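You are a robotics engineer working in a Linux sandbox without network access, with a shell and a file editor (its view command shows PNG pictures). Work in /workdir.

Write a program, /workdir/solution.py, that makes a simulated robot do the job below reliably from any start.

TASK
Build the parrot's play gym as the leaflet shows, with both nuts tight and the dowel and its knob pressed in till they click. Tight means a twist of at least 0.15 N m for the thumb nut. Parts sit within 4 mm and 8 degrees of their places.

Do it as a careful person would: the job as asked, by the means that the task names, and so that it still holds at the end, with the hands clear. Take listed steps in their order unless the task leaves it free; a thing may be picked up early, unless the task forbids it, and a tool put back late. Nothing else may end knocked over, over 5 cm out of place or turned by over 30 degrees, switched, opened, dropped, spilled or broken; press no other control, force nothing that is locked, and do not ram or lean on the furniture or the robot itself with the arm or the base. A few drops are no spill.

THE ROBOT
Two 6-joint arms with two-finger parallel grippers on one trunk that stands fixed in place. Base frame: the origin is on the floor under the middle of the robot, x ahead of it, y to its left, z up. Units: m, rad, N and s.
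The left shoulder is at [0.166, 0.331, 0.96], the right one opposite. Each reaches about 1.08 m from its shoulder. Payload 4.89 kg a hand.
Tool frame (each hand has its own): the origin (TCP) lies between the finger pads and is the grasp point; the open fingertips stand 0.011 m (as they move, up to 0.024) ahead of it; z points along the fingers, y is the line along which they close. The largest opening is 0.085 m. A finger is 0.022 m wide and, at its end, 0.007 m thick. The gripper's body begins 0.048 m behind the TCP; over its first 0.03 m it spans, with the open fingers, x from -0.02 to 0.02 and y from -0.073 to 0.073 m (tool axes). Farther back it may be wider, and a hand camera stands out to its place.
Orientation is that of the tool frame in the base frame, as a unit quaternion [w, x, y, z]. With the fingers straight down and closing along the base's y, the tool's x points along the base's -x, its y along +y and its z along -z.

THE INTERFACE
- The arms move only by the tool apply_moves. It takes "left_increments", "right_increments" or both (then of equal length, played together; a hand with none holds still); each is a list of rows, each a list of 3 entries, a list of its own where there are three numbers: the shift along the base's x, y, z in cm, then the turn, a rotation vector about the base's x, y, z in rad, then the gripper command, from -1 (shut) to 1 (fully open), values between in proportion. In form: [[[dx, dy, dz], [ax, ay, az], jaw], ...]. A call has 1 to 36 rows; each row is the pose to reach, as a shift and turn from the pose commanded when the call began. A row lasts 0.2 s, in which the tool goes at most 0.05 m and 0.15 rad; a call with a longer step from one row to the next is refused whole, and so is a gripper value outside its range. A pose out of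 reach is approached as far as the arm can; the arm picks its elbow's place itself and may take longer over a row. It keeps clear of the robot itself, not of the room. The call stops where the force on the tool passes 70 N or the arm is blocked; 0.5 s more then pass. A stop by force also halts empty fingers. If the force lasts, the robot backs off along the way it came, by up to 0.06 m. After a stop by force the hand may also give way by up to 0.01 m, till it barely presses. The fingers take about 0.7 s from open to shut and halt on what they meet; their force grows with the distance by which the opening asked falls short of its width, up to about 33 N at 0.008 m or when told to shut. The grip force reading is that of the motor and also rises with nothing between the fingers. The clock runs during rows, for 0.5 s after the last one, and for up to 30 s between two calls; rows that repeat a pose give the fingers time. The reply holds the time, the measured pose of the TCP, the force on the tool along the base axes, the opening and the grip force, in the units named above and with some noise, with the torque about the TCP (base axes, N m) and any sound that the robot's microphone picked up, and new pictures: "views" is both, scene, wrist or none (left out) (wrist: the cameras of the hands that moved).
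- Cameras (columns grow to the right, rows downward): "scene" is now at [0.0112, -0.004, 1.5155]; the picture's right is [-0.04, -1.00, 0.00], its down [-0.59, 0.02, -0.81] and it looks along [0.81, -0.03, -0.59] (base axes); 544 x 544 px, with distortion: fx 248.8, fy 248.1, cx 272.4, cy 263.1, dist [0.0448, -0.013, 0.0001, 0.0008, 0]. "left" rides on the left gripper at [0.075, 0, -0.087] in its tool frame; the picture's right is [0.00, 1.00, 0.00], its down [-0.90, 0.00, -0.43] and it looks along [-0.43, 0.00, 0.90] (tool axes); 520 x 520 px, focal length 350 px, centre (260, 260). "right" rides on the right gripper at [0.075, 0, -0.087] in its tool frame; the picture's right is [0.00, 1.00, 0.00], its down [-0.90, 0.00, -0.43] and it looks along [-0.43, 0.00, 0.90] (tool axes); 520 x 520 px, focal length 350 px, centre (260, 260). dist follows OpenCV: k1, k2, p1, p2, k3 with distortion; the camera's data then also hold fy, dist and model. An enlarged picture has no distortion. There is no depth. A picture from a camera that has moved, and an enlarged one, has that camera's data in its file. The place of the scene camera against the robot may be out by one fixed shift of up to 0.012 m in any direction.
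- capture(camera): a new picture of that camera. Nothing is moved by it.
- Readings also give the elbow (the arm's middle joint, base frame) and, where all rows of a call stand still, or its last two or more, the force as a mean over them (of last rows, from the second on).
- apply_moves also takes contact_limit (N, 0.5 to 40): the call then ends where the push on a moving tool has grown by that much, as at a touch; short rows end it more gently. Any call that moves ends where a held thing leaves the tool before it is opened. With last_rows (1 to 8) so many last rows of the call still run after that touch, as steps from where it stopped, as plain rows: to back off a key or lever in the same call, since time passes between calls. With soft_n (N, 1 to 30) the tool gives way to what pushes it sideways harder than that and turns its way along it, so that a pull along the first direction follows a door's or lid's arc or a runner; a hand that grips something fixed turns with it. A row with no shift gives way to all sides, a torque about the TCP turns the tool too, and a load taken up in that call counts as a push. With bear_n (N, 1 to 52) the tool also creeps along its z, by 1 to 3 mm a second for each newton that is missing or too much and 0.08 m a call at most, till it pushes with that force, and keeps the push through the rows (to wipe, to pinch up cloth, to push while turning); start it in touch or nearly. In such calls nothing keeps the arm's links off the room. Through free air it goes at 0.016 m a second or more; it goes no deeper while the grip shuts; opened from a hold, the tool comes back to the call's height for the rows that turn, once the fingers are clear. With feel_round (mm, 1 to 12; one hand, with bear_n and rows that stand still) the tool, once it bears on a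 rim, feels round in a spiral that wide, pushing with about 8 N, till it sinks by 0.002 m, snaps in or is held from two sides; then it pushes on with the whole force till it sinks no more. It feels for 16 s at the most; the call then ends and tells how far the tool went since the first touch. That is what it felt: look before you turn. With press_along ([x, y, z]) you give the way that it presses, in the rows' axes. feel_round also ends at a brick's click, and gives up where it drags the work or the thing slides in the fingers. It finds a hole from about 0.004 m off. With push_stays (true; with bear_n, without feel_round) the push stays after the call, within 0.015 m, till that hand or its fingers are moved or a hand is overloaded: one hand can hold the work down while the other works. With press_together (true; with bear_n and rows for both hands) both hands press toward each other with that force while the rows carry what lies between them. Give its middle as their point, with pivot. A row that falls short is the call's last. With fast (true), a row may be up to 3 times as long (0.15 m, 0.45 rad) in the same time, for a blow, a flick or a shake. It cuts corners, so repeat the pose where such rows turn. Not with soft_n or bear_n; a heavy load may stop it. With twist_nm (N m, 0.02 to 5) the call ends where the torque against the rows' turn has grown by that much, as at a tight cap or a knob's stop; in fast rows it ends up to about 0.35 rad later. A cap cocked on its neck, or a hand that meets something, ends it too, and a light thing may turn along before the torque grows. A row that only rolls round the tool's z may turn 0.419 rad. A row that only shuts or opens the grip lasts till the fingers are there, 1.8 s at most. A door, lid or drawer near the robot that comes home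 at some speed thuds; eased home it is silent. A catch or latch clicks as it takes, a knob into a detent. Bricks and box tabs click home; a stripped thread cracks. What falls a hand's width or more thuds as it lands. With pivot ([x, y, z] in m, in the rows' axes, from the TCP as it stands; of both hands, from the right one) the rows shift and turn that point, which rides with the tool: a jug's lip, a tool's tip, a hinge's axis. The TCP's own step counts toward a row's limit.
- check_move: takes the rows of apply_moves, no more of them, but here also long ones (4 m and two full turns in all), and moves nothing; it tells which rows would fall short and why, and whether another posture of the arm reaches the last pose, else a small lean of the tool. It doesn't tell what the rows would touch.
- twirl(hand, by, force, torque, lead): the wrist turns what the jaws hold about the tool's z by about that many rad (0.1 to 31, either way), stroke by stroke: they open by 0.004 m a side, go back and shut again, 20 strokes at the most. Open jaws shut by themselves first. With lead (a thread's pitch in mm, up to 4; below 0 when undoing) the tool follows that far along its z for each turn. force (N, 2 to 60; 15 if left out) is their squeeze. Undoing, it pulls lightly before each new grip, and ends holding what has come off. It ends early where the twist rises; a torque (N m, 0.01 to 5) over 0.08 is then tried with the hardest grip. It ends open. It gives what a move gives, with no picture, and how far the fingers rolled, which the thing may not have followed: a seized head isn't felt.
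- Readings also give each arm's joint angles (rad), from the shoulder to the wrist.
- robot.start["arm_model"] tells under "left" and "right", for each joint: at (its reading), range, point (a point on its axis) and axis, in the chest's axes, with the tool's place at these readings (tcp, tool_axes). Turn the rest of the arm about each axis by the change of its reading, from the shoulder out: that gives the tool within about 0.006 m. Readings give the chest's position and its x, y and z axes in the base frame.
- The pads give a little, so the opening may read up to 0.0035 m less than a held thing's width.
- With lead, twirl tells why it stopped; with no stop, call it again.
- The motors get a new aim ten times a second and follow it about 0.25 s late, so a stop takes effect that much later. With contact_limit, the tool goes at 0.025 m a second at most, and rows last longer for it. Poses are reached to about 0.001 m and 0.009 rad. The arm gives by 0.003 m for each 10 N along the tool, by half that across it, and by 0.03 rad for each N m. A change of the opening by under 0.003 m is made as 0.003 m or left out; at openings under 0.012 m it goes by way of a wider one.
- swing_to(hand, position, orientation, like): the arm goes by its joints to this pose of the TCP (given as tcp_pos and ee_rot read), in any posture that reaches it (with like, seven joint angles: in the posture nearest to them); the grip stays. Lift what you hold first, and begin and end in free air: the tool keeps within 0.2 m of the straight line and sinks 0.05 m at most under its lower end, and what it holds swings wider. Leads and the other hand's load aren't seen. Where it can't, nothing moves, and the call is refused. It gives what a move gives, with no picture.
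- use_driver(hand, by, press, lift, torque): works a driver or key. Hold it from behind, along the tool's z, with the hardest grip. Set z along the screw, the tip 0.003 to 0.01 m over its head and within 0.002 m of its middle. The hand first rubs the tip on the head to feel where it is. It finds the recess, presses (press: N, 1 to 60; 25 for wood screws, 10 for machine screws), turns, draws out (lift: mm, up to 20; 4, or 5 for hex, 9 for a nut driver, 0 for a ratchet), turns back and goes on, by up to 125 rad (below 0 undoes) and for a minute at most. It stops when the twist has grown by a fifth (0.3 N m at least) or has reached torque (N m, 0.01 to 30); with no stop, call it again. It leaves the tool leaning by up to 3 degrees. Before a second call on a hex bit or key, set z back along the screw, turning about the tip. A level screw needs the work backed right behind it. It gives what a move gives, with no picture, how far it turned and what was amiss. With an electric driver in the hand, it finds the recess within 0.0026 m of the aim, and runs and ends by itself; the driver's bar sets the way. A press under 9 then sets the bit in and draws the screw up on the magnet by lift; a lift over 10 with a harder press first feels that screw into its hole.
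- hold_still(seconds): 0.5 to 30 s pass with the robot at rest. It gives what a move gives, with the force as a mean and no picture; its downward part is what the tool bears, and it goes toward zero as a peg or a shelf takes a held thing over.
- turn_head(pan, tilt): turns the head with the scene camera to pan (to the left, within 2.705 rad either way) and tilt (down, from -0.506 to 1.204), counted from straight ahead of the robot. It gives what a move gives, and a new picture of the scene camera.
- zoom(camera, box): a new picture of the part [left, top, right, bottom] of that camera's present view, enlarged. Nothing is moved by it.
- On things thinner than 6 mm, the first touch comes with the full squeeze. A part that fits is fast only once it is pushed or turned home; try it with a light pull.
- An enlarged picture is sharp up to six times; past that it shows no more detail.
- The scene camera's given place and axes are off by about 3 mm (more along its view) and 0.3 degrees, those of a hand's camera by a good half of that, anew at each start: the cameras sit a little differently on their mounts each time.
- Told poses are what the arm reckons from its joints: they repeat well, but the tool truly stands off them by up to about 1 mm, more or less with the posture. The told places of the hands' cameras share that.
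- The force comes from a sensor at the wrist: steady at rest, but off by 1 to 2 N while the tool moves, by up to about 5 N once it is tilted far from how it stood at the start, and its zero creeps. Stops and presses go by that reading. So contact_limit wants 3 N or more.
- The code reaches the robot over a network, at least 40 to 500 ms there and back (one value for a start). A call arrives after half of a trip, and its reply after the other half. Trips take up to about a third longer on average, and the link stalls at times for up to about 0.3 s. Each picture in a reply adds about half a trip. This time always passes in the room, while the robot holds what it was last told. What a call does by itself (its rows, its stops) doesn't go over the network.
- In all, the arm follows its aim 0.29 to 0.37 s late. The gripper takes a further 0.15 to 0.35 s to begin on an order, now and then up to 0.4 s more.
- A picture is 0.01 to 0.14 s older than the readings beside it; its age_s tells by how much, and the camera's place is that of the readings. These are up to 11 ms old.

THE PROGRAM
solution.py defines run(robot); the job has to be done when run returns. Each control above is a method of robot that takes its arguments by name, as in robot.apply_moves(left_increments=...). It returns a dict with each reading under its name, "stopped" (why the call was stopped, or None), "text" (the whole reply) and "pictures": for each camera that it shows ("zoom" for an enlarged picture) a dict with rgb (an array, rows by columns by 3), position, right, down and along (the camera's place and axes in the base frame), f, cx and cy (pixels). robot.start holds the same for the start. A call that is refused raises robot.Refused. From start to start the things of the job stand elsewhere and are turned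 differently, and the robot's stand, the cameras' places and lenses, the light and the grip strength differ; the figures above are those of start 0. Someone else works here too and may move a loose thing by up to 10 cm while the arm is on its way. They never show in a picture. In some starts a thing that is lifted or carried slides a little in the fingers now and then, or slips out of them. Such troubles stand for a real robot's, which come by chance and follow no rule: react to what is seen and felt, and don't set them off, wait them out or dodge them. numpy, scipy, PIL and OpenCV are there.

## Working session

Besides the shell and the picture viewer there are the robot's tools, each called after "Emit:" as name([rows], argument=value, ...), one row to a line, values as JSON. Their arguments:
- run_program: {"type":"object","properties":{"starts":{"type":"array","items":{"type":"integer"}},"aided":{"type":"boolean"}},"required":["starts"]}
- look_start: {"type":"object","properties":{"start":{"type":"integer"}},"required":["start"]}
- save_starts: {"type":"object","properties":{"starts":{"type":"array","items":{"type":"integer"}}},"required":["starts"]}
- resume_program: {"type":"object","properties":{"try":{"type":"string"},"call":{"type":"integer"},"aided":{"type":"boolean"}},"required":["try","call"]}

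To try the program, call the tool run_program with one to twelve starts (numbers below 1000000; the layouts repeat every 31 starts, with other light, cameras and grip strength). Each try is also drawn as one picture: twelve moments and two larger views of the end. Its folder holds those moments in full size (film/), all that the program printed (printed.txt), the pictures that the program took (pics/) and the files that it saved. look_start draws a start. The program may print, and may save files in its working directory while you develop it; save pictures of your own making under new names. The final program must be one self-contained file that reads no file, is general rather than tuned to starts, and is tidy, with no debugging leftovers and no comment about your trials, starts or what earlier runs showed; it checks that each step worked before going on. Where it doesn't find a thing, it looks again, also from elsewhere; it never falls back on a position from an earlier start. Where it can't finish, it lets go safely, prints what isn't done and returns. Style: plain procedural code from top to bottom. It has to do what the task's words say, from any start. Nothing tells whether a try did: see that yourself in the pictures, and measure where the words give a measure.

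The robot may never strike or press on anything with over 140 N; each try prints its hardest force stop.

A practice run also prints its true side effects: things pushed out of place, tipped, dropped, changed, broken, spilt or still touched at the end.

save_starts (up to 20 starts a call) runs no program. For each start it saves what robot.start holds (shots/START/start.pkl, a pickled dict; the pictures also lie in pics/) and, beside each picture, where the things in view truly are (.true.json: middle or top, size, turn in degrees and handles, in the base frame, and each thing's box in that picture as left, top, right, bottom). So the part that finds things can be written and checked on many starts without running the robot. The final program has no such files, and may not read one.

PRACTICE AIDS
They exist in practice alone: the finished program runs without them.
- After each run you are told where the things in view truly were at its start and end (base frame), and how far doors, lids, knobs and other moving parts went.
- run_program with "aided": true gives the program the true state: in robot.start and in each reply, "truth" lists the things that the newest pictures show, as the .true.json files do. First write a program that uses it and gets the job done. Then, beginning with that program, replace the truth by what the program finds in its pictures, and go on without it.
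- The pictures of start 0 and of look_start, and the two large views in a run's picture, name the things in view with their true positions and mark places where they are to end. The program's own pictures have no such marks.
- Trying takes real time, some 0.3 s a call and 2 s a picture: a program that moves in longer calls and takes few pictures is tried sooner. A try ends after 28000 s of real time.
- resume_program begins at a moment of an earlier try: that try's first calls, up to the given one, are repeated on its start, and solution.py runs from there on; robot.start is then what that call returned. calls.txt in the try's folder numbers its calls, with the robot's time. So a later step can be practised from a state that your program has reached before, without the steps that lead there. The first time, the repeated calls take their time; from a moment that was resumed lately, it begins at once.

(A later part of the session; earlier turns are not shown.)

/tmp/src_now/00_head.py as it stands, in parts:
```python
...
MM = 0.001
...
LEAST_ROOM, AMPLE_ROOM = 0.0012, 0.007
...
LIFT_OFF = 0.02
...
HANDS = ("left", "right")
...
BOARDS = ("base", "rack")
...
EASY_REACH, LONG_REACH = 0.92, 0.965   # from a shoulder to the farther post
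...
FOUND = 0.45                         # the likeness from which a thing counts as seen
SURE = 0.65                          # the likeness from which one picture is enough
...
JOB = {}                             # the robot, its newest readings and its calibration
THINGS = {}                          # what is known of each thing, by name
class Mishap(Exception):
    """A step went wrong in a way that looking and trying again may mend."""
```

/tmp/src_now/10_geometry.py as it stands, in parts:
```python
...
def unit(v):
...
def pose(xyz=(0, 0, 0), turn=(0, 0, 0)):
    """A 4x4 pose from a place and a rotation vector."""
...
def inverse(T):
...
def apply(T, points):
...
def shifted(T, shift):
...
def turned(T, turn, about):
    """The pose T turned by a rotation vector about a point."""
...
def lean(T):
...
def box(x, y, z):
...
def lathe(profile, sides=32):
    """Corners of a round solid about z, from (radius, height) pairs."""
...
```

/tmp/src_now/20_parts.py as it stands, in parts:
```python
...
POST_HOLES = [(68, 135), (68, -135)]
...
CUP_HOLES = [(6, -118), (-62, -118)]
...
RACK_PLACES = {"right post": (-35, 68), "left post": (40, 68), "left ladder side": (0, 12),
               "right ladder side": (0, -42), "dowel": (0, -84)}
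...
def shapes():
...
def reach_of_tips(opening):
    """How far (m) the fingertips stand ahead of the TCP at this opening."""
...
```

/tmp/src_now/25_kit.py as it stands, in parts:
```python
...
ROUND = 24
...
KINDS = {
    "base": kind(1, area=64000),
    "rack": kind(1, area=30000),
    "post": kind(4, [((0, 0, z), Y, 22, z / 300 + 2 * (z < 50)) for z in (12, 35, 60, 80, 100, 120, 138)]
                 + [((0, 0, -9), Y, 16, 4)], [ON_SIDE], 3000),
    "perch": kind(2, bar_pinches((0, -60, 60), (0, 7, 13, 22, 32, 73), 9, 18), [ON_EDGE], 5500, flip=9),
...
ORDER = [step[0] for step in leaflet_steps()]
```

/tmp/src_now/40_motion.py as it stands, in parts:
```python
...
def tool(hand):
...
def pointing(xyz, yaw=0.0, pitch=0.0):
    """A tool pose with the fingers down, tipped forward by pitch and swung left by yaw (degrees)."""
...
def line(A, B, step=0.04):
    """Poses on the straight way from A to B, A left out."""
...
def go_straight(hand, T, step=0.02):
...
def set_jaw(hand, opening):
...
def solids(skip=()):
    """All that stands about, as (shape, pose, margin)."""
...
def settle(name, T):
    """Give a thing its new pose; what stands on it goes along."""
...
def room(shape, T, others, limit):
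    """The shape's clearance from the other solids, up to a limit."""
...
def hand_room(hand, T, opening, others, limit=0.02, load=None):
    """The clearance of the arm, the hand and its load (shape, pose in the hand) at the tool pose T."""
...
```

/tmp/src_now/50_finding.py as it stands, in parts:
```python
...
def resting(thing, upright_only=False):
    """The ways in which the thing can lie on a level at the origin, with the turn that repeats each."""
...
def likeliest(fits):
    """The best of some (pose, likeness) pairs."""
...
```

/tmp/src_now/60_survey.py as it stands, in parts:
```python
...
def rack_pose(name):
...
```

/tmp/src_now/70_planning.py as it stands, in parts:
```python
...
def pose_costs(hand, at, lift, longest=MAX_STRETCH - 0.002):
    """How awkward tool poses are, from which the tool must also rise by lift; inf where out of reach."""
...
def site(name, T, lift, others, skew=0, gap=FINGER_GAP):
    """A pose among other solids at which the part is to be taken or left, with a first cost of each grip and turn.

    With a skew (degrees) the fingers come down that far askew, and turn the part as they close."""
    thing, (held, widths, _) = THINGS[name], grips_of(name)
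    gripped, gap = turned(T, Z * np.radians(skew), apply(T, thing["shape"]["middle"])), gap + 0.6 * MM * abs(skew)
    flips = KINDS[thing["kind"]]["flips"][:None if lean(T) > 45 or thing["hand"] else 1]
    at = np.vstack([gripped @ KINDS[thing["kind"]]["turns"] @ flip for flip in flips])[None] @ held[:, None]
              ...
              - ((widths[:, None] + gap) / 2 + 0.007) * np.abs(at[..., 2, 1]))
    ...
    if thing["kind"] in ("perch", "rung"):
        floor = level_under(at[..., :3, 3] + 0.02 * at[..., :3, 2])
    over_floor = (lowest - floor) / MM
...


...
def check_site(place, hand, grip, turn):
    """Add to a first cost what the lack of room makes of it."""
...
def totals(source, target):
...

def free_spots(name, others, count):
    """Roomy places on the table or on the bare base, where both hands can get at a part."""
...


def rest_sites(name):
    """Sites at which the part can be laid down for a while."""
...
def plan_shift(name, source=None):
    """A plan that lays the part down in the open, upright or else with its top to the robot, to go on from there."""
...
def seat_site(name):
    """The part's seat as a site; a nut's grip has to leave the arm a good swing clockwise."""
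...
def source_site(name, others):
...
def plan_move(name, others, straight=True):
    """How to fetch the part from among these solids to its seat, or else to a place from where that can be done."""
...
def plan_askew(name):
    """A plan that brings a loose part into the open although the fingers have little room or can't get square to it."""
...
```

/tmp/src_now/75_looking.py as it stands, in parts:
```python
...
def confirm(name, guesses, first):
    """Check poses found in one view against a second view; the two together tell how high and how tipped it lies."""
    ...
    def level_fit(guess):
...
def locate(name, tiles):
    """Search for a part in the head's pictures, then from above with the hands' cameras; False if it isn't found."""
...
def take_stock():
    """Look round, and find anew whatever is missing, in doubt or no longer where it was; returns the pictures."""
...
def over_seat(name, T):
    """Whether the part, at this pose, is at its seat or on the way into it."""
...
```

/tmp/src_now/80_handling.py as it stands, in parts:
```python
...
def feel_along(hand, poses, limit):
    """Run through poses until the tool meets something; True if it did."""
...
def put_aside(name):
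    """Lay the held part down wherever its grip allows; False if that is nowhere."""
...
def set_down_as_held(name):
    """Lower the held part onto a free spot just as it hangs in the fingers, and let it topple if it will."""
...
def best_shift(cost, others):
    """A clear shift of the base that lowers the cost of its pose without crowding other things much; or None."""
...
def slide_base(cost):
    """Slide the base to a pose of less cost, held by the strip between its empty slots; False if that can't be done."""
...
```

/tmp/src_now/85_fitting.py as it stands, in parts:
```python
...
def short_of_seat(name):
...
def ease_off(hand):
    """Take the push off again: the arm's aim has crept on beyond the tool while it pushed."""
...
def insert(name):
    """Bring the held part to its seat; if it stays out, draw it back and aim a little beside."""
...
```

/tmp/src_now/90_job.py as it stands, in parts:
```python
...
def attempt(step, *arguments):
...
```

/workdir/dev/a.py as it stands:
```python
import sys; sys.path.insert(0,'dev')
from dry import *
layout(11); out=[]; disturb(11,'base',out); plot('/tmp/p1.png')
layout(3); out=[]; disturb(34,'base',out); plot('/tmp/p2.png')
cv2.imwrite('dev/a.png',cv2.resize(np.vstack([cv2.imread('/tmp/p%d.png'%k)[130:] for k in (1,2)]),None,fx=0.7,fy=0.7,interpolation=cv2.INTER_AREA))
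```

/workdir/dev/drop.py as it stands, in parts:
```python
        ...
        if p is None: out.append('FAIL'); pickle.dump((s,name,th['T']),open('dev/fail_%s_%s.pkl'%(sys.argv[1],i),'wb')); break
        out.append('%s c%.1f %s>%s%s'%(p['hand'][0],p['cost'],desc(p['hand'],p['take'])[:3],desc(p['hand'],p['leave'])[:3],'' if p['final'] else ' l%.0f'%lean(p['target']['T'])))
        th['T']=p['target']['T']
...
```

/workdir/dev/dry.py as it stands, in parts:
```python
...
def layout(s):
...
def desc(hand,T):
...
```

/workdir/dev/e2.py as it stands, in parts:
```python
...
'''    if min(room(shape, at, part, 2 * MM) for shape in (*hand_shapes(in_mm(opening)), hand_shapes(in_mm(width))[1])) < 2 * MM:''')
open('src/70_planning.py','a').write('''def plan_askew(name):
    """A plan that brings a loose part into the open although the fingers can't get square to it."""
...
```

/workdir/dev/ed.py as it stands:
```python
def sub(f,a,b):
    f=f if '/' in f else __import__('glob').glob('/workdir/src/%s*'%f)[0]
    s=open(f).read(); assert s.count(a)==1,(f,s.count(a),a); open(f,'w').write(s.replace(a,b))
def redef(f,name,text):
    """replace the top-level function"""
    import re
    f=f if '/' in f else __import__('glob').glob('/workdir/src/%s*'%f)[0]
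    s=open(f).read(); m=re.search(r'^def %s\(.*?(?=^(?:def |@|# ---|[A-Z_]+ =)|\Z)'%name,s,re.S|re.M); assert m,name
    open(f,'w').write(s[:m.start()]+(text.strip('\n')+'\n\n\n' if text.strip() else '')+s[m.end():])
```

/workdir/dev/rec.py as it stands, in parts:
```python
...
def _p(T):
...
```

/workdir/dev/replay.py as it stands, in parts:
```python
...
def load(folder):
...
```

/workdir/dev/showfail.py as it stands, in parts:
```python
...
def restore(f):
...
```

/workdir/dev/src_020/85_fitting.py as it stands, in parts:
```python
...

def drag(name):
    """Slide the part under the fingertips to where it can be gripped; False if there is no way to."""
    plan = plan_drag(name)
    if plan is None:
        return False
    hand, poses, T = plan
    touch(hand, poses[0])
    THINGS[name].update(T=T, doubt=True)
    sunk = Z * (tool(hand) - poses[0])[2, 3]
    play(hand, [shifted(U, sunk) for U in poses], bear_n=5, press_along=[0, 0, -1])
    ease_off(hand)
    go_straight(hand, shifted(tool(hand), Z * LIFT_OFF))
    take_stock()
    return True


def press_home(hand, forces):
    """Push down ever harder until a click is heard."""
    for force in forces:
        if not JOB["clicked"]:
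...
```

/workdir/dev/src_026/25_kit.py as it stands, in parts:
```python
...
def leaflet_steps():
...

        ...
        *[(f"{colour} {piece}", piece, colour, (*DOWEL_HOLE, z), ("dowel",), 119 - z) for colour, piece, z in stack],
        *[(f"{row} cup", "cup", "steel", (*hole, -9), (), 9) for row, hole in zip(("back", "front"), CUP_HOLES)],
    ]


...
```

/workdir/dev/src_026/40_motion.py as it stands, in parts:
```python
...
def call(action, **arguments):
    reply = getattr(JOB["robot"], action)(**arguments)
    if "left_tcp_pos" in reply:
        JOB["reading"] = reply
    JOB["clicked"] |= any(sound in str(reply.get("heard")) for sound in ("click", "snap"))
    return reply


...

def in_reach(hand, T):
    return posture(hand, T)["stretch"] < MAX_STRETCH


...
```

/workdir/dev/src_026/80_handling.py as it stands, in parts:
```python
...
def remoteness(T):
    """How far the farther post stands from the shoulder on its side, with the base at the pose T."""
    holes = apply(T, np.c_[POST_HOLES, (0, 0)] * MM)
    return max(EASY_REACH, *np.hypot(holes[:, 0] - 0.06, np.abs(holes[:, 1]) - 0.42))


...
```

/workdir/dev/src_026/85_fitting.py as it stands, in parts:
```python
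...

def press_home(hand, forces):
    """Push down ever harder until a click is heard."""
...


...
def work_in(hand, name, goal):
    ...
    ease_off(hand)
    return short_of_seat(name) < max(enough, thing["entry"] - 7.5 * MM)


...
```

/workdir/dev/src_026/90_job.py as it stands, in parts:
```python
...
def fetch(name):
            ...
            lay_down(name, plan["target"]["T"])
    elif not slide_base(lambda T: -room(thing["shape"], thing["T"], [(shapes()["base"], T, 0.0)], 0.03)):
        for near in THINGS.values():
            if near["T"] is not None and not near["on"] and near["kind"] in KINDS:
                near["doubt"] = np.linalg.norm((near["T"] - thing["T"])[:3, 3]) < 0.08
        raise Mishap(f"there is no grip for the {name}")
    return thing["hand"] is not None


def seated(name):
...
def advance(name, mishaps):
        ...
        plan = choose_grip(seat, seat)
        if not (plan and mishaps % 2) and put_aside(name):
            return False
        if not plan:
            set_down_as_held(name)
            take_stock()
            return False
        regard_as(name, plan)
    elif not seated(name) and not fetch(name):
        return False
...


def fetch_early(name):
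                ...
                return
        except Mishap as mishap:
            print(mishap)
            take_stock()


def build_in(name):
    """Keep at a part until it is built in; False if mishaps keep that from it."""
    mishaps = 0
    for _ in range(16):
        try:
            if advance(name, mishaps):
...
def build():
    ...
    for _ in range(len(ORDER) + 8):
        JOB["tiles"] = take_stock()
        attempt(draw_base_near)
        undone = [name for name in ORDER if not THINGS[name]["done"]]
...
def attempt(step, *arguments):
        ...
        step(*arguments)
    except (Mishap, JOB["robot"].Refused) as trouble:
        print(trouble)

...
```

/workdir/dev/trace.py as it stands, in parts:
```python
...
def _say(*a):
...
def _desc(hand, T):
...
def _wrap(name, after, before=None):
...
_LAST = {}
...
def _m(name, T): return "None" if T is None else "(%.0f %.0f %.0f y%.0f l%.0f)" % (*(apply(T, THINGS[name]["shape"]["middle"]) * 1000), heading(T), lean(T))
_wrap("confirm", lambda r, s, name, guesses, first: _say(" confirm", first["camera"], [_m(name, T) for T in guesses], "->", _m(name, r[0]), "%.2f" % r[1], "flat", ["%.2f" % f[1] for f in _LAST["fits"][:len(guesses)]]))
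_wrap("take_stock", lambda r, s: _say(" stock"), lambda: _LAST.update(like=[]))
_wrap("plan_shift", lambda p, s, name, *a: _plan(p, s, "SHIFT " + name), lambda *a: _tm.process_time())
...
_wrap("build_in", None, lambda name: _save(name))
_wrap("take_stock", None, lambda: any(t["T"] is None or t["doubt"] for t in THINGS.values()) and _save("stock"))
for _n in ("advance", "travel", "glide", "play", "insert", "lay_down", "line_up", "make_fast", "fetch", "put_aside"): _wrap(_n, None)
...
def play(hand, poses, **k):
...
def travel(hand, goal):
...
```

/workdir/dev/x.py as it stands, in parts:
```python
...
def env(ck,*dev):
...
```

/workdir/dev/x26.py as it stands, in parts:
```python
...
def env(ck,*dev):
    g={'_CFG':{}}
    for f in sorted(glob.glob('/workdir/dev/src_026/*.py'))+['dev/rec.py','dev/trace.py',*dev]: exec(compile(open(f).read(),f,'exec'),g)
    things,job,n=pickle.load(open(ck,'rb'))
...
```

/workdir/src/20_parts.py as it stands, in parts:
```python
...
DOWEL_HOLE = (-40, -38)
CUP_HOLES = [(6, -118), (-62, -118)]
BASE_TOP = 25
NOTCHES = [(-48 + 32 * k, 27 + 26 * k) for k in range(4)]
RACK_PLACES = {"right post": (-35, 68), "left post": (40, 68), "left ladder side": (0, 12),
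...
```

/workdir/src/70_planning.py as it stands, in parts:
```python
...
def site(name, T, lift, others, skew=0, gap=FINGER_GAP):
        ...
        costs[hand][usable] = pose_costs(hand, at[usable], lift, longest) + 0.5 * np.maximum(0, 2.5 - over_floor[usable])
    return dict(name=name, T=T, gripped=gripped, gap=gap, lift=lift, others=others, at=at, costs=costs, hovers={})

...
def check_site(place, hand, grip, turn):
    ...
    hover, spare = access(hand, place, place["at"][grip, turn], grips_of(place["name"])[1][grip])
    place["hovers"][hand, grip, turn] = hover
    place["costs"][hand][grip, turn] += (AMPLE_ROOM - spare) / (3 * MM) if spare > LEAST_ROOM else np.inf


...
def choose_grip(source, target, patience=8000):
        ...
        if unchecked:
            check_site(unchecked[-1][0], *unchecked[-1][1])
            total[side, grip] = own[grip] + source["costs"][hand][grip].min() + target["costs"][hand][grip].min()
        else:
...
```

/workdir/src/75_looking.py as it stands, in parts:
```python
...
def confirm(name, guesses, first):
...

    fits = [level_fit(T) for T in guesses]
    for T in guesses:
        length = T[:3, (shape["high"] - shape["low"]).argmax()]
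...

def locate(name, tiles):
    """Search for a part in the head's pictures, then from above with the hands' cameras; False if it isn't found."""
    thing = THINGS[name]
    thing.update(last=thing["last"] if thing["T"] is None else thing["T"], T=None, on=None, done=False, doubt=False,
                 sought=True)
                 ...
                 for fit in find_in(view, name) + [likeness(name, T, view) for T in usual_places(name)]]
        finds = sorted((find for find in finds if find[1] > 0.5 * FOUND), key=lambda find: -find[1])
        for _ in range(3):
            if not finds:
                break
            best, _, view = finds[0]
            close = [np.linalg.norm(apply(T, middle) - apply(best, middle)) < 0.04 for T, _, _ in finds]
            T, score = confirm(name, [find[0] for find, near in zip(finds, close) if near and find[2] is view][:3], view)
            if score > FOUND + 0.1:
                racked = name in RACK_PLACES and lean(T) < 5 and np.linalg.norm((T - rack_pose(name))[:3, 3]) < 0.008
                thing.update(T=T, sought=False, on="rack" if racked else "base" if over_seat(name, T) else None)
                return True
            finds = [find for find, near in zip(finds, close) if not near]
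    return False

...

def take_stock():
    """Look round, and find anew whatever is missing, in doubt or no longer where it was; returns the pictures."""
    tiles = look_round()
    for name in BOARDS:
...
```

```bash
cd /workdir; cat > /tmp/e.py <<'E'
import sys; sys.path.insert(0,'dev')
from ed import *
sub('40','''    reply = getattr(JOB["robot"], action)(**arguments)
''','''    try:
        reply = getattr(JOB["robot"], action)(**arguments)
    except JOB["robot"].Refused as refusal:
        raise Mishap(f"{action} was refused: {refusal}") from refusal
''')
sub('40','''def in_reach(hand, T):''','''def from_shoulders(points):
    """How far the points lie from the nearer shoulder, seen from above."""
    return np.hypot(points[..., 0] - 0.06, np.abs(points[..., 1]) - 0.42)


def in_reach(hand, T):''')
sub('20','CUP_HOLES = [(6, -118), (-62, -118)]\n','CUP_HOLES = [(6, -118), (-62, -118)]\nCUP_DEPTH = 9\n')
sub('25','(*hole, -9), (), 9) for row, hole in zip(("back", "front"), CUP_HOLES)],','(*hole, -CUP_DEPTH), (), CUP_DEPTH)\n          for row, hole in zip(("back", "front"), CUP_HOLES)],')
redef('50','level_under','''
def from_cup_holes(points):
    """How far these places lie from the middle of the nearer hole for a cup."""
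    on_base = apply(inverse(THINGS["base"]["T"]), points)
    return np.linalg.norm(on_base[..., None, :2] - np.array(CUP_HOLES) * MM, axis=-1).min(-1)


def level_under(points):
    """The height of the table, of the board that lies on it, or of a hole for a cup, at these places."""
    level = np.full(np.shape(points)[:-1], JOB["table"])
    for board in map(THINGS.get, BOARDS):
        if board["T"] is not None:
            high = shapes()[board["kind"]]["high"]
            over = (np.abs(apply(inverse(board["T"]), points)[..., :2]) < high[:2]).all(-1)
            sunk = board["kind"] == "base" and from_cup_holes(points) < 0.015
            level = np.where(over, JOB["table"] + high[2] - sunk * CUP_DEPTH * MM, level)
    return level
''')
redef('70','free_spots','''
def elbow_room(points, others):
    """How far the points lie, seen from above, from the table's edge and the other solids; on the base, from its rim."""
    spare = np.array([cv2.pointPolygonTest(JOB["table outline"], tuple(point[:2]), True) - 0.03 for point in points])
    for shape, T, _ in others:
        rim = cv2.convexHull(apply(T, shape["cloud"])[:, :2].astype(np.float32))
        apart = np.array([-cv2.pointPolygonTest(rim, tuple(point[:2]), True) for point in points])
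        spare = np.minimum(spare, np.abs(apart) if shape is shapes()["base"] else apart)
    return spare


def free_spots(name, others, count):
    """Roomy places on the table or on the bare base, where both hands can get at a part."""
    spots = box(np.arange(0.6, 0.95, 0.025), np.arange(-0.35, 0.36, 0.025), [0])
    spots[:, 2] = level_under(spots)
    spare, base = np.where(from_cup_holes(spots) < 0.025, 0, elbow_room(spots, others)), THINGS["base"]
    if THINGS[name]["shape"]["size"] < 0.05:
        holes = apply(base["T"], base["shape"]["points"][base["shape"]["owner"] < 0])
        spare = np.minimum(spare, np.linalg.norm(spots[:, None, :2] - holes[:, :2], axis=2).min(1) + 0.005)
    far = np.hypot(spots[:, 0] - 0.06, np.abs(spots[:, 1]) + 0.42)
    worth, chosen = np.where(spare > 0.022, np.minimum(spare, 0.045) - 0.12 * far, -np.inf), []
    while len(chosen) < count and worth.max() > -np.inf:
        chosen.append(spots[worth.argmax()])
        worth[np.linalg.norm(spots - chosen[-1], axis=1) < 0.06] = -np.inf
    return chosen
''')
s=open('src/70_planning.py').read().rstrip('\n')+'''


def fingertip_presses(name):
    """Hands and tool poses with the shut fingertips just over the part's top and room to come down; the best first."""
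    thing, others = THINGS[name], solids([name])
    shape, part = thing["shape"], [(thing["shape"], thing["T"], 0.0)]
    skin, inner = apply(thing["T"], shape["skin"]), apply(thing["T"], (shape["skin"] + shape["cores"]) / 2)
    found = []
    for x, y, _ in inner[np.unique(np.round(inner[:, :2] / 0.012), axis=0, return_index=True)[1]]:
        top = np.array([x, y, skin[np.linalg.norm(skin[:, :2] - [x, y], axis=1) < 0.011, 2].max(initial=0.0) + 0.003])
        off_middle = np.linalg.norm((top - apply(thing["T"], shape["middle"]))[:2])
        for yaw, pitch in itertools.product(range(-180, 180, 30), (0, 20, 40, 55)):
            T = pointing(top, yaw, pitch) @ pose([-0.009 * (pitch > 0), 0, -reach_of_tips(0.0)])
            found += [(pose_costs(hand, T, LIFT_OFF) + off_middle / 0.015, hand, T) for hand in HANDS]
    return [(hand, T) for cost, hand, T in sorted(found, key=lambda press: press[0])[:1500] if cost < np.inf
            and all(hand_room(hand, shifted(T, Z * height), 0.0, near, LEAST_ROOM) >= LEAST_ROOM
                    for height, near in ((-0.004, others), (0.0, part), (LIFT_OFF, others)))]


def plan_drag(name):
    """A hand, a pose from which it presses on a loose part, and a shift that draws the part into the open; or None."""
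    thing, others = THINGS[name], solids([name])
    shape, start = thing["shape"], thing["T"]
    fixed = solids([part for part in ORDER if not THINGS[part]["on"]])
    skin = apply(start, shape["skin"][::1 + len(shape["skin"]) // 60])
    rolls = len(KINDS[thing["kind"]]["turns"]) == ROUND and 45 < lean(start) < 135
    length = unit(start[:3, 2] * [1, 1, 0]) if rolls else X
    rings = lathe([(distance, 0) for distance in (0.018, 0.04, 0.07, 0.1)], 24)
    shifts = rings[(np.abs(rings[:, 1]) < 0.019) | (not rolls)] @ [length, np.cross(Z, length), Z]

    def burden(shift):
        return (0.1 * np.linalg.norm(shift) + 0.3 * max(0.8, from_shoulders(skin + shift).mean())
                - np.minimum(elbow_room(skin + shift, others), 0.03).mean())

    worst, presses = burden(0 * X) - 0.002, fingertip_presses(name)
    for value, *shift in sorted((burden(shift), *shift) for shift in shifts):
        path = line(start, shifted(start, shift), 0.005)
        if value < worst and all(room(shape, shifted(T, Z * 0.004), fixed, MM) > -MM for T in path):
            for hand, at in presses[:150]:
                if all(in_reach(hand, T) and hand_room(hand, shifted(T, -0.004 * Z), 0.0, others, LEAST_ROOM) >= LEAST_ROOM
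                       for T in line(at, shifted(at, shift), 0.008)[::-1]):
                    return hand, at, np.array(shift)
    return None

'''
open('src/70_planning.py','w').write(s+'\n')
sub('80','''    holes = apply(T, np.c_[POST_HOLES, (0, 0)] * MM)
    return max(EASY_REACH, *np.hypot(holes[:, 0] - 0.06, np.abs(holes[:, 1]) - 0.42))
''','''    return max(EASY_REACH, *from_shoulders(apply(T, np.c_[POST_HOLES, (0, 0)] * MM)))
''')
sub('85','''def press_home(hand, forces):''','''def drag(name):
    """Press on a loose part with the shut fingertips and draw it into the open; False if that can't be done."""
    thing, plan = THINGS[name], None if THINGS[name]["on"] else plan_drag(name)
    if plan is None:
        return False
    hand, at, shift = plan
    set_jaw(hand, 0.0)
    travel(hand, shifted(at, Z * LIFT_OFF))
    thing["doubt"] = True
    if feel_along(hand, line(tool(hand), shifted(at, -0.012 * Z), 0.002), 4):
        at = tool(hand)
        play(hand, [at] * 3 + line(at, shifted(at, shift), 0.004), bear_n=7, press_along=[0, 0, -1])
        ease_off(hand)
        thing["T"] = shifted(thing["T"], shift)
    go_straight(hand, shifted(tool(hand), Z * LIFT_OFF), 0.005)
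    return True


def press_home(hand, forces):''')
sub('85','''    return short_of_seat(name) < max(enough, thing["entry"] - 7.5 * MM)
''','''    beside_stud = thing["kind"] == "nut" and short_of_seat(name) < 0
    return short_of_seat(name) < max(enough, thing["entry"] - 7.5 * MM) and not beside_stud
''')
sub('75','''    fits = [level_fit(T) for T in guesses]
''','''    if shape["size"] < 0.02:                         # which way round a small part lies is hard to tell from afar
        guesses = guesses + [turned(T, np.pi * Z, apply(T, shape["middle"])) for T in guesses if 45 < lean(T) < 135]
    fits = [level_fit(T) for T in guesses]
''')
sub('75','''        finds = sorted((find for find in finds if find[1] > 0.5 * FOUND), key=lambda find: -find[1])
        for _ in range(3):
            if not finds:
                break
            best, _, view = finds[0]
            close = [np.linalg.norm(apply(T, middle) - apply(best, middle)) < 0.04 for T, _, _ in finds]
            T, score = confirm(name, [find[0] for find, near in zip(finds, close) if near and find[2] is view][:3], view)
            if score > FOUND + 0.1:
                racked = name in RACK_PLACES and lean(T) < 5 and np.linalg.norm((T - rack_pose(name))[:3, 3]) < 0.008
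                thing.update(T=T, sought=False, on="rack" if racked else "base" if over_seat(name, T) else None)
                return True
            finds = [find for find, near in zip(finds, close) if not near]
''','''        finds = [find for find in finds if find[1] > 0.5 * FOUND and from_shoulders(apply(find[0], middle)) < 1.1]
        fits = []
        while finds and len(fits) < 3 and likeliest(fits)[1] < SURE:
            finds.sort(key=lambda find: -find[1])
            best, _, view = finds[0]
            close = [np.linalg.norm(apply(T, middle) - apply(best, middle)) < 0.04 for T, _, _ in finds]
            fits.append(confirm(name, [find[0] for find, near in zip(finds, close) if near and find[2] is view][:3], view))
            finds = [find for find, near in zip(finds, close) if not near]
        T, score = likeliest(fits)
        if score > FOUND + 0.1:
            racked = name in RACK_PLACES and lean(T) < 5 and np.linalg.norm((T - rack_pose(name))[:3, 3]) < 0.008
            thing.update(T=T, sought=False, on="rack" if racked else "base" if over_seat(name, T) else None)
            return True
''')
sub('75','''def take_stock():
    """Look round, and find anew whatever is missing, in doubt or no longer where it was; returns the pictures."""''','''def take_stock(keep=False):
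    """Look round, and find anew whatever is missing, in doubt or no longer where it was; may keep the pictures."""''')
sub('75','''            locate(name, tiles)
    return tiles
''','''            locate(name, tiles)
    if keep:
        JOB["tiles"] = tiles
''')
sub('90','''    elif not slide_base(lambda T: -room(thing["shape"], thing["T"], [(shapes()["base"], T, 0.0)], 0.03)):
        for near in THINGS.values():
            if near["T"] is not None and not near["on"] and near["kind"] in KINDS:
                near["doubt"] = np.linalg.norm((near["T"] - thing["T"])[:3, 3]) < 0.08
        raise Mishap(f"there is no grip for the {name}")
''','''    elif not slide_base(lambda T: -room(thing["shape"], thing["T"], [(shapes()["base"], T, 0.0)], 0.03)):
        if not drag(name):
            for near in THINGS.values():
                if near["T"] is not None and not near["on"] and near["kind"] in KINDS:
                    near["doubt"] = np.linalg.norm((near["T"] - thing["T"])[:3, 3]) < 0.08
            raise Mishap(f"there is no grip for the {name}")
        take_stock()
''')
sub('90','''        if not (plan and mishaps % 2) and put_aside(name):
            return False
        if not plan:
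            set_down_as_held(name)
            take_stock()
            return False
''','''        if not (plan and mishaps % 2) and put_aside(name):
            thing["doubt"] = True
        elif not plan:
            set_down_as_held(name)
        if not thing["hand"]:
            take_stock()
            return False
''')
sub('90','''            print(mishap)
            take_stock()


def build_in''','''            print(mishap)
            attempt(take_stock)


def build_in''')
sub('90','''                break
            take_stock()
''','''                break
            attempt(take_stock)
''')
sub('90','''    for _ in range(16):
''','''    for _ in range(20):
''')
sub('90','''        JOB["tiles"] = take_stock()
''','''        attempt(take_stock, True)
''')
sub('90','''    except (Mishap, JOB["robot"].Refused) as trouble:
        print(trouble)''','''    except Mishap as mishap:
        print(mishap)''')
sub('dev/trace.py','''_wrap("take_stock", lambda r, s: _say(" stock"), lambda: _LAST.update(like=[]))''','''_wrap("take_stock", lambda r, s, *a: _say(" stock"), lambda *a: _LAST.update(like=[]))
_wrap("plan_drag", lambda p, s, name: _say("plan DRAG", name, _m(name, THINGS[name]["T"]), p and (p[0], _desc(p[0], p[1]), _p(p[1]), (1000 * p[2]).round()), "%.0fs" % (_tm.process_time() - s)), lambda *a: _tm.process_time())''')
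sub('dev/trace.py','''_wrap("take_stock", None, lambda: any(''','''_wrap("take_stock", None, lambda *a: any(''')
E
python /tmp/e.py; cat /tmp/n2b.log; cat dev/dry.py; cat dev/top.py
```

```text
"""Kinematic dry run of the planner on true layouts."""
import sys,time,pickle; sys.path.insert(0,'dev')
from replay import *
from truth import truth
g=source('dev/rec.py'); globals().update(g); _p=g['_p']
NM={'play gym base':'base','long perch':'perch','blue chew block':'blue block','red chew block':'red block','purple chew block':'purple hexagon','orange chew wheel':'orange wheel','yellow chew wheel':'yellow wheel'}
def put_tool(hand,T):
    q=Rotation.from_matrix(T[:3,:3]).as_quat()
    JOB['reading'][hand+'_tcp_pos']=T[:3,3]; JOB['reading'][hand+'_ee_rot']=q[[3,0,1,2]]
def layout(s):
    class R: start=pickle.load(open(f'shots/{s%31}/start.pkl','rb'))
    set_up(R)
    for h in HANDS: put_tool(h,PARKED[h])
    tr=truth(s); cups=['back cup','front cup']; nuts=['left nut','right nut']
    for t in tr:
        n=NM.get(t['name'],t['name'])
        if n=='feed cup': n=cups.pop(0) if cups else None
        if n and 'nut' in n: n=nuts.pop(0) if nuts else None
        if n in THINGS and n!='dowel':
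            sh=THINGS[n]['shape']; THINGS[n]['T']=pose([*t['centre'][:2],0.74-sh['low'][2]])@spin(Z,t['yaw']+90)
    posts=sorted([t for t in tr if t['name']=='perch post'],key=lambda t:t['centre'][0])
    yaw=np.degrees(np.arctan2(*(np.array(posts[1]['centre'])-posts[0]['centre'])[1::-1]))
    R_=pose([*posts[0]['centre'][:2],0.74])@spin(Z,yaw)@pose([0.035,-0.068,0])
    THINGS['rack'].update(T=R_,shape=shapes()['rack'])
    for n,p in RACK_PLACES.items(): THINGS[n].update(T=R_@pose(np.array([*p,RACK_TOP])*MM),on='rack')
    JOB['table outline']=np.array([(0.575,-0.62),(1.33,-0.62),(1.33,0.64),(0.575,0.64)],np.float32); JOB['right end']=-0.77
    b=THINGS['base']['T']
    add_thing('leaflet','leaflet','white',make_shape([slab([(-6,0),(-6,8),(150,275),(260,275),(260,0)],(-218,218),[0,2,1])],spacing=50,mesh=15))
    THINGS['leaflet']['T'],JOB['table outline']=pickle.load(open('dev/leaf.pkl','rb'))[s]; JOB['right end']=JOB['table outline'][:,1].min()-0.15
    rng=np.random.default_rng(s)
    for n,t in THINGS.items():
        while t['T'] is None:
            T=pose([rng.uniform(0.66,1.05),rng.uniform(-0.45,-0.1),0.74-t['shape']['low'][2]])
            if room(t['shape'],T,solids(),0.016)>=0.016 and level_under(T[:3,3])<0.741: t['T']=T
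    a,b=THINGS['left nut'],THINGS['right nut']
    if a['T'][1,3]<b['T'][1,3]: a['T'],b['T']=b['T'],a['T']
def desc(hand,T):
    f=T[:3,2]; return "t%.0f a%.0f %s s%.3f"%(np.degrees(np.arccos(min(1,-f[2]))),np.degrees(np.arctan2(f[1],f[0])),'over' if T[2,0]>0.05 else 'undr',posture(hand,T)['stretch'])
def disturb(s,what,out):
    if what:
        rng=np.random.default_rng(s)
        for n in ([what] if what in THINGS else [n for n in ORDER if not THINGS[n]['on'] and rng.random()<0.3]):
            th=THINGS[n]; oth=solids([n]+[m for m in ORDER if THINGS[m]['on']==n])
            for _ in range(300):
                a=rng.uniform(0,2*np.pi); d=rng.uniform(0.05,0.1)*np.array([np.cos(a),np.sin(a),0])
                T=shifted(th['T']@spin(Z,rng.uniform(-20,20)),d)
                if room(th['shape'],T,oth,0.008)>=0.008 and all(on_table(p,0.01) for p in apply(T,th['shape']['cloud'])[::7]):
                    settle(n,T); out.append('moved %s %s'%(n,_p(T)) if what in THINGS else n); break
    if remoteness(THINGS['base']['T'])>LONG_REACH:
        sh=best_shift(remoteness,solids(['base'])); out.append('remote %.3f %s'%(remoteness(THINGS['base']['T']),sh if sh is None else sh.round(2)))
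        if sh is not None: settle('base',shifted(THINGS['base']['T'],sh))
def plot(path='dev/a.png'):
    im=np.full((760,1300,3),255,np.uint8)
    px=lambda p:np.c_[650-p[:,1]*1000,1300-p[:,0]*1000].astype(np.int32)
    cv2.polylines(im,[px(JOB['table outline'])],True,(0,0,0))
    for n,t in THINGS.items():
        if t['T'] is None: continue
        for c in t['shape']['corners']: cv2.polylines(im,[cv2.convexHull(px(apply(t['T'],c)))],True,(0,0,200))
        cv2.putText(im,n,tuple(map(int,px(t['T'][None,:3,3])[0])),0,0.4,(200,0,0))
    cv2.imwrite(path,im)
if __name__=='__main__':
  def _ld(name,T): out.append('EARLY %s %s'%(name,_p(T))); THINGS[name]['T']=T
  g.update(take=lambda *a:True,lay_down=_ld)
  verbose='-v' in sys.argv
  what=next((a[2:] for a in sys.argv if a.startswith('--')),None)
  for s in [int(a) for a in sys.argv[1:] if a[0]!='-']:
    layout(s%31); out=[]; t00=time.time()
    disturb(s,what,out)
    for name in ORDER:
        if not THINGS[name]['on']:
            fetch_early(name)
    out.append('%.0fs'%(time.time()-t00))
    for name,*_ in leaflet_steps():
        th=THINGS[name]
        if ORDER.index(name)<6 and remoteness(THINGS['base']['T'])>LONG_REACH:
            sh=best_shift(remoteness,solids(['base']+[m for m in ORDER if THINGS[m]['on']=='base']))
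            if sh is not None: settle('base',shifted(THINGS['base']['T'],sh)); out.append('later %s %s'%(name,sh.round(2)))
        for k in range(3):
            t0=time.time()
            p=plan_move(name,solids([name])) or plan_shift(name, source_site(name, solids([name]))) or plan_askew(name)
            if p is None and ORDER.index(name)<6:
                sh=best_shift(lambda T:-room(th['shape'],th['T'],[(shapes()['base'],T,0)],0.03),solids(['base']+[m for m in ORDER if THINGS[m]['on']=='base']))
                if sh is not None: settle('base',shifted(THINGS['base']['T'],sh)); out.append('SLID %s'%sh.round(2)); continue
            if p is None: out.append('FAIL '+name); break
            p['T']=p['target']['T']
            if verbose: print(f"{name:18s} {p['hand']:5s} cost {p['cost']:.1f} {desc(p['hand'],p['take'])} -> {desc(p['hand'],p['leave'])} {'' if p['final'] else 'STAGE '+_p(p['T'])} grip {(inverse(p['T'])@p['leave'])[:3,3]*1000//1} {time.time()-t0:.1f}s")
            if not p['final']: out.append('stage %s %.1f'%(name,p['cost']))
            elif p['cost']>6.5: out.append('%s %.1f'%(name,p['cost']))
            th.update(T=p['T'],on=None)
            if p['final']: break
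        th.update(T=seat_pose(name),on='base',done=True)
    print(s,_p(THINGS['base']['T']),'%.0fs'%(time.time()-t00),out,flush=True)
"""top.py start... : layouts from above"""
import sys; sys.path.insert(0,'dev')
sys.argv=[sys.argv[0]]+sys.argv[1:]
from dry import *
import dry
COL={'red':(0,0,220),'yellow':(0,220,220),'green':(0,150,0),'blue':(220,60,0),'purple':(160,0,130),'orange':(0,130,255),'wood':(110,170,210),'white':(255,255,255),'steel':(130,130,130)}
def top(k=0.55):
    im=np.full((int(800*k),int(1300*k),3),(90,120,70),np.uint8)
    for n,t in sorted(THINGS.items(),key=lambda i:-i[1]['shape']['size'] if i[0] not in('perch',) else 0):
        if t['T'] is None: continue
        for c in t['shape']['corners']:
            p=apply(t['T'],c); q=np.c_[(0.66-p[:,1])*1000*k,(1.35-p[:,0])*1000*k].astype(np.int32)
            cv2.fillConvexPoly(im,cv2.convexHull(q),COL[t['colour']]); cv2.polylines(im,[cv2.convexHull(q)],True,(0,0,0))
    return im
if __name__=='__main__':
    ims=[]
    for s in map(int,sys.argv[1:]):
        layout(s); im=top(); cv2.putText(im,str(s),(5,20),0,0.7,(0,0,255),2); ims.append(im)
    if len(ims)%2: ims.append(ims[0]*0)
    cv2.imwrite('dev/a.png',np.vstack([np.hstack(ims[i:i+2]) for i in range(0,len(ims),2)]))
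```

```bash
cd /workdir; cat > dev/t_drag.py <<'E'
from showfail import *
def resettle(th,T):
    skin=th['shape']['skin']; best=None; mid=apply(T,th['shape']['middle'])
    # nearest resting way, same heading
    up=T[2,:3]; R=max((w[0] for w in resting(th)),key=lambda W:max((W@t)[2,:3]@up for t in KINDS[th['kind']]['turns']))
    W=max((R@t for t in KINDS[th['kind']]['turns']),key=lambda W:W[2,:3]@up)
    want=T[:3,:3]@W[2,:3]; ax=np.cross(want,Z); T=turned(T,unit(ax)*np.arcsin(min(1,np.linalg.norm(ax))),mid)
    long=T[:3,(th['shape']['high']-th['shape']['low']).argmax()]
    axes=[Z] if th['shape']['size']<0.05 else [np.cross(Z,unit(long*[1,1,0]))]
    for ax in axes:
        for tilt in ([0] if ax is Z else np.arange(-24,25,1.0)):
            U=turned(T,ax*np.radians(tilt),mid); c=apply(U,skin); U=shifted(U,Z*(level_under(c)-c[:,2]).max())
            h=apply(U,th['shape']['middle'])[2]
            if best is None or h<best[0]-1e-5: best=h,U
    return best[1]
def solve(name):
    th=THINGS[name]; out=[]
    for _ in range(7):
        t0=time.time()
        p=plan_move(name,solids([name])) or plan_shift(name,source_site(name,solids([name]))) or plan_askew(name)
        if p is None and ORDER.index(name)<6:
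            sh=best_shift(lambda T:-room(th['shape'],th['T'],[(shapes()['base'],T,0)],0.03),solids(['base']+[m for m in ORDER if THINGS[m]['on']=='base']))
            if sh is not None: settle('base',shifted(THINGS['base']['T'],sh)); out.append('SLID %s'%sh.round(2)); continue
        if p is None:
            t0=time.time(); d=plan_drag(name)
            if d is None: out.append('FAIL %.0fs'%(time.time()-t0)); return out,False
            sh=d[2]; out.append('DRAG %s %s %.0fs'%(desc(d[0],d[1])[:3],(sh*1000).round()[:2],time.time()-t0))
            if len(KINDS[th['kind']]['turns'])==ROUND and 45<lean(th['T'])<135:
                a=unit(th['T'][:3,2]*[1,1,0]); sh=(sh+a*(sh@a))/2
            th['T']=resettle(th,shifted(th['T'],sh)); continue
        out.append('%s c%.1f %s>%s%s'%(p['hand'][0],p['cost'],desc(p['hand'],p['take'])[:3],desc(p['hand'],p['leave'])[:3],'' if p['final'] else ' l%.0f'%lean(p['target']['T'])))
        th['T']=p['target']['T']
        if p['final']: return out,True
    return out+['LOOP'],False
if __name__=='__main__':
  for f in sys.argv[1:]:
    if 'ck' in f:
        things,job,n=pickle.load(open(f.split(':')[0],'rb')); name=f.split(':')[1]; layout(0)
        for t in things.values():
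            if t['kind'] in shapes(): t['shape']=shapes()[t['kind']]
        THINGS.update(things); JOB.update(job)
    else: name=restore(f)
    print(f[9:-4],name,(apply(THINGS[name]['T'],THINGS[name]['shape']['middle'])*1000).round(),' ; '.join(solve(name)[0]),flush=True)
E
OMP_NUM_THREADS=1 timeout 570 python dev/t_drag.py "runs/026_start34/ck/331.pkl:left ladder side" dev/fail_14_*.pkl dev/fail_13_*.pkl; cat /tmp/n2b.log
```

```text
start34/ck/331.pkl:left ladder  left ladder side [830. 394. 790.] l c7.8 t25>t10 l90 ; r c8.9 t60>t30 l0 ; l c0.8 t10>t10
14_0 right ladder side [784. 212. 771.] l c8.0 t0 >t0  l90 ; r c9.6 t0 >t0  l90 ; r c9.6 t0 >t0  l90 ; r c9.6 t0 >t0  l90 ; r c9.6 t0 >t0  l90 ; r c9.6 t0 >t0  l90 ; r c9.6 t0 >t0  l90 ; LOOP
14_28 right ladder side [873. 187. 771.] DRAG t20 [-61. -35.] 6s ; l c8.9 t60>t30 l0 ; l c0.8 t10>t10
14_51 left nut [961. -31. 748.] SLID [-0.03 -0.    0.  ] ; FAIL 1s
14_56 right ladder side [827.  55. 771.] r c7.3 t0 >t0  l90 ; r c8.8 t30>t60 l0 ; l c0.8 t10>t10
14_58 right nut [ 966. -115.  749.] SLID [-0.03  0.01  0.  ] ; r c13.5 t40>t50 l90 ; r c5.9 t30>t60
14_63 left ladder side [878. 219. 771.] l c7.0 t0 >t0  l90 ; r c7.5 t50>t40 l0 ; l c0.8 t10>t10
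13_12 right ladder side [887. -49. 771.] r c6.8 t0 >t0  l90 ; r c7.5 t50>t40 l0 ; r c0.8 t10>t10
13_19 dowel [955. 160. 774.] FAIL 1s
13_22 red rung [748.  13. 750.] DRAG t0  [-18.   0.] 4s ; l c1.5 t7 >t7 
13_24 right ladder side [884. 360. 767.] l c6.9 t0 >t0  l90 ; r c8.5 t60>t30 l0 ; l c0.8 t10>t10
13_28 left ladder side [852. 239. 771.] l c7.0 t0 >t0  l90 ; r c8.5 t60>t30 l0 ; l c0.8 t10>t10
13_31 dowel [866. 146. 774.] FAIL 2s
13_35 dowel [875.  62. 774.] DRAG t20 [-16.  -9.] 2s ; r c10.3 t16>t7  l93 ; r c5.0 t53>t40
13_38 green rung [824. 235. 773.] DRAG t0  [-49.  49.] 2s ; l c1.1 t0 >t0 
13_46 green rung [921. 262. 762.] DRAG t55 [-40.   0.] 2s ; DRAG t20 [-17.  -5.] 2s ; FAIL 2s
13_50 green rung [844. 150. 774.] DRAG t40 [-50.  87.] 2s ; l c1.0 t0 >t0 
```

```bash
cd /workdir; ps aux | grep python | head; cat > /tmp/t.py <<'E'
import sys,time; sys.path.insert(0,'dev')
import x,x26
for m in (x26,x):
    g=m.env('runs/026_start34/ck/331.pkl'); name='left ladder side'
    t=time.time()
    src=g['source_site'](name,g['solids']([name])); p=g['choose_grip'](src,src)
    print(p and (p['cost'],((g['inverse'](src['T'])@p['take'])[:3,3]*1000).round(),p['width']),g['THINGS'][name]['on'],time.time()-t)
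    print(len(list(g['rest_sites'](name))),time.time()-t)
    g['plan_move'](name,g['solids']([name])); g['plan_shift'](name,src); print(time.time()-t)
E
OMP_NUM_THREADS=1 timeout 500 python /tmp/t.py
```

```text
agent    11503  0.0  0.0   4320  2696 ?        S    02:18   0:00 grep python
(np.float64(6.648549713768346), array([-53.,  22.,  20.]), np.float64(0.04)) None 7.9480602741241455
37 8.417585372924805
[331 968s] plan left ladder side None
[331 968s] plan SHIFT left ladder side left c7.9 t25 a-65 undr s0.553 -> t10 a120 over s0.712 STAGE(845.9 126.5 770.4 y-60.0 l90.0) grip [-53.  22.  20.] (1s)
17.685032844543457
(np.float64(6.648549713768346), array([-53.,  22.,  20.]), np.float64(0.04)) None 7.605273246765137
27 8.015859842300415
[331 968s] plan left ladder side None
[331 968s] plan SHIFT left ladder side left c7.8 t25 a-65 undr s0.553 -> t10 a150 over s0.696 STAGE(826.5 145.9 770.4 y-30.0 l90.0) grip [-53.  22.  20.] (1s)
16.723808765411377
```

```bash
cd /workdir; cat dev/src_026/*.py > /tmp/a.py; diff /tmp/a.py runs/026_start34/solution.py | grep -v '^> ' | head -30; grep -n "def plan_shift" -A8 runs/026_start34/solution.py; cat dev/build.py; cat > /tmp/t.py <<'E'
import sys,time; sys.path.insert(0,'dev')
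import x26
g=x26.env('runs/026_start34/ck/331.pkl'); name='left ladder side'
for ck in (323,331,339,347):
    things,job,n=x26.pickle.load(open('runs/026_start34/ck/%d.pkl'%ck,'rb'))
    for k,t in things.items():
        if t['kind'] in g['shapes'](): t['shape']=g['shapes']()[t['kind']]
    g['THINGS'].update(things)
    src=g['source_site'](name,g['solids']([name])); p=g['choose_grip'](src,src)
    src=g['source_site'](name,g['solids']([name])); q=g['plan_shift'](name,src)
    print(ck,p and p['cost'],q and q['cost'],g['_p'](things[name]['T']))
E
OMP_NUM_THREADS=1 timeout 500 python /tmp/t.py
```

```text
2324a2325,2514
1457:def plan_shift(name, source=None):
1458-    """A plan that lays the part down in the open, upright or else with its top to the robot, to go on from there."""
1459-    def bound(rest):
1460-        return totals(source or rest, rest).min() + lean(rest["T"]) / 12 + 3 * rest["T"][0, 2]
1461-
1462-    plans = (choose_grip(source or rest, rest, 800) for rest in best_first(rest_sites(name), bound))
1463-    return next((dict(plan, final=False) for plan in plans if plan), None)
1464-
1465-
"""build.py [dev file ...] : writes solution.py from src/, with dev files appended."""
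import glob, sys
text = "".join(open(f).read() for f in sorted(glob.glob('/workdir/src/*.py'))).rstrip() + "\n"
for f in sys.argv[1:]:
    text += "\n\n" + open(f).read()
open('/workdir/solution.py', 'w').write(text)
compile(text, 'solution.py', 'exec')
print(text.count("\n"), "lines")
[331 968s] plan SHIFT left ladder side None
323 6.6484825130748915 None (807.3 436.2 767.0 y31.4 l64.6)
[331 968s] plan SHIFT left ladder side None
331 6.648549713768346 None (807.4 436.1 767.0 y31.4 l64.6)
[331 968s] plan SHIFT left ladder side None
339 6.648419246149822 None (807.6 436.4 767.0 y31.4 l64.6)
[331 968s] plan SHIFT left ladder side None
347 6.648406682995085 None (807.5 436.2 767.0 y31.3 l64.6)
```

```bash
cd /workdir; cat > /tmp/e.py <<'E'
import sys; sys.path.insert(0,'dev')
from ed import *
sub('70','''    return dict(name=name, T=T, gripped=gripped, gap=gap, lift=lift, others=others, at=at, costs=costs, hovers={})''',
'''    return dict(name=name, T=T, gripped=gripped, gap=gap, lift=lift, others=others, at=at, costs=costs, hovers={}, barred=0)''')
sub('70','''    place["hovers"][hand, grip, turn] = hover
''','''    place["hovers"][hand, grip, turn] = hover
    place["barred"] += hover is None
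''')
sub('70','''            check_site(unchecked[-1][0], *unchecked[-1][1])
''','''            place, key = max(unchecked[::-1], key=lambda pair: pair[0]["barred"])
            check_site(place, *key)
''')
E
python /tmp/e.py; cat > /tmp/t.py <<'E'
import sys; sys.path.insert(0,'dev')
from t_drag import *
name=restore('dev/fail_14_0.pkl'); th=THINGS[name]
for k in range(2):
    t=time.time()
    p=plan_move(name,solids([name])) or plan_shift(name,source_site(name,solids([name])))
    print(p['hand'],p['cost'],g['_p'](p['target']['T']),p['target']['T'][:3,2].round(2),p['width'],time.time()-t); th['T']=p['target']['T']
src=source_site(name,solids([name])); seat=seat_site(name)
for r in rest_sites(name):
    if lean(r['T'])<10: print(g['_p'](r['T']),totals(src,r).min(),totals(r,seat).min())
im=tp.top(0.8); cv2.imwrite('dev/a.png',im)
E
OMP_NUM_THREADS=1 timeout 500 python /tmp/t.py
```

```text
left 7.994671575060469 (700.0 -53.0 746.0 y0.0 l90.0) [0. 1. 0.] 0.04 6.352919340133667
right 9.61643185957652 (700.0 -53.0 746.0 y0.0 l90.0) [0. 1. 0.] 0.04 4.46958327293396
(700.0 0.0 752.0 y30.0 l0.0) 7.337868490540378 0.5454434348282264
(700.0 0.0 752.0 y60.0 l0.0) inf 0.6239832511679713
(700.0 0.0 752.0 y90.0 l0.0) 7.107235376113435 0.702523067507716
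(700.0 0.0 752.0 y120.0 l0.0) 6.7910672543169515 0.7810628838474608
(700.0 0.0 752.0 y-150.0 l0.0) 6.751707867975659 0.738162007521347
(700.0 0.0 752.0 y-120.0 l0.0) 6.682509124605335 0.6596221911816026
(700.0 0.0 752.0 y-90.0 l0.0) 6.729580063137436 0.5810823748418574
(700.0 0.0 752.0 y-60.0 l0.0) 6.821093992638228 0.5025425585021126
(675.0 -75.0 752.0 y120.0 l0.0) 6.8049897619561115 0.79641453338891
(675.0 -75.0 752.0 y-60.0 l0.0) 6.8441524418414605 0.4871909089606635
(675.0 100.0 752.0 y90.0 l0.0) 6.7218050825327085 0.684592393679263
(675.0 100.0 752.0 y120.0 l0.0) 6.774426610888472 0.7631322100190079
(675.0 100.0 752.0 y-90.0 l0.0) 6.7174471069428705 0.5990130486703105
(675.0 100.0 752.0 y-60.0 l0.0) 6.801409232501976 0.5204732323305656
(750.0 -75.0 752.0 y0.0 l0.0) inf 0.4757597643276117
(750.0 -75.0 752.0 y90.0 l0.0) inf 0.7113792133468461
(750.0 -75.0 752.0 y120.0 l0.0) 7.265424563893649 0.7899190296865909
(750.0 -75.0 752.0 y150.0 l0.0) 6.883370631243132 2.040166516867498
(750.0 -75.0 752.0 y180.0 l0.0) 6.855884154816964 0.8078456780219619
(750.0 -75.0 752.0 y-90.0 l0.0) 6.734177409489117 0.5722262290027275
(750.0 -75.0 752.0 y-60.0 l0.0) 6.827898210902525 0.4936864126629826
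(750.0 -75.0 752.0 y-30.0 l0.0) 7.054912730450935 0.4151465963232379
(725.0 -150.0 752.0 y30.0 l0.0) 7.373794253165342 0.5679775867647266
(725.0 -150.0 752.0 y60.0 l0.0) inf 0.6465174031044715
(725.0 -150.0 752.0 y90.0 l0.0) inf 0.7250572194442163
(725.0 -150.0 752.0 y120.0 l0.0) 7.573529699732336 0.8035970357839611
(725.0 -150.0 752.0 y150.0 l0.0) 6.902091595458703 2.052543368397264
(725.0 -150.0 752.0 y-150.0 l0.0) 6.725788130708817 0.7156278555848469
(725.0 -150.0 752.0 y-120.0 l0.0) 6.685334840813196 0.6370880392451024
(725.0 -150.0 752.0 y-90.0 l0.0) 6.745542524665394 0.5585482229053572
(725.0 -150.0 752.0 y-60.0 l0.0) 6.848848428300417 0.4800084065656124
(725.0 -150.0 752.0 y-30.0 l0.0) inf 0.410897954085237
(725.0 150.0 752.0 y60.0 l0.0) 7.0848644900836035 0.5929444768852961
(725.0 150.0 752.0 y90.0 l0.0) 6.7404988780705475 0.6714842932250409
(725.0 150.0 752.0 y120.0 l0.0) 6.765668346041949 0.7500241095647857
(725.0 150.0 752.0 y-120.0 l0.0) 6.706689191294158 0.6906609654642778
(725.0 150.0 752.0 y-90.0 l0.0) 6.706182400137309 0.6121211491245326
(725.0 150.0 752.0 y-60.0 l0.0) 6.781509399358886 0.5335813327847877
```

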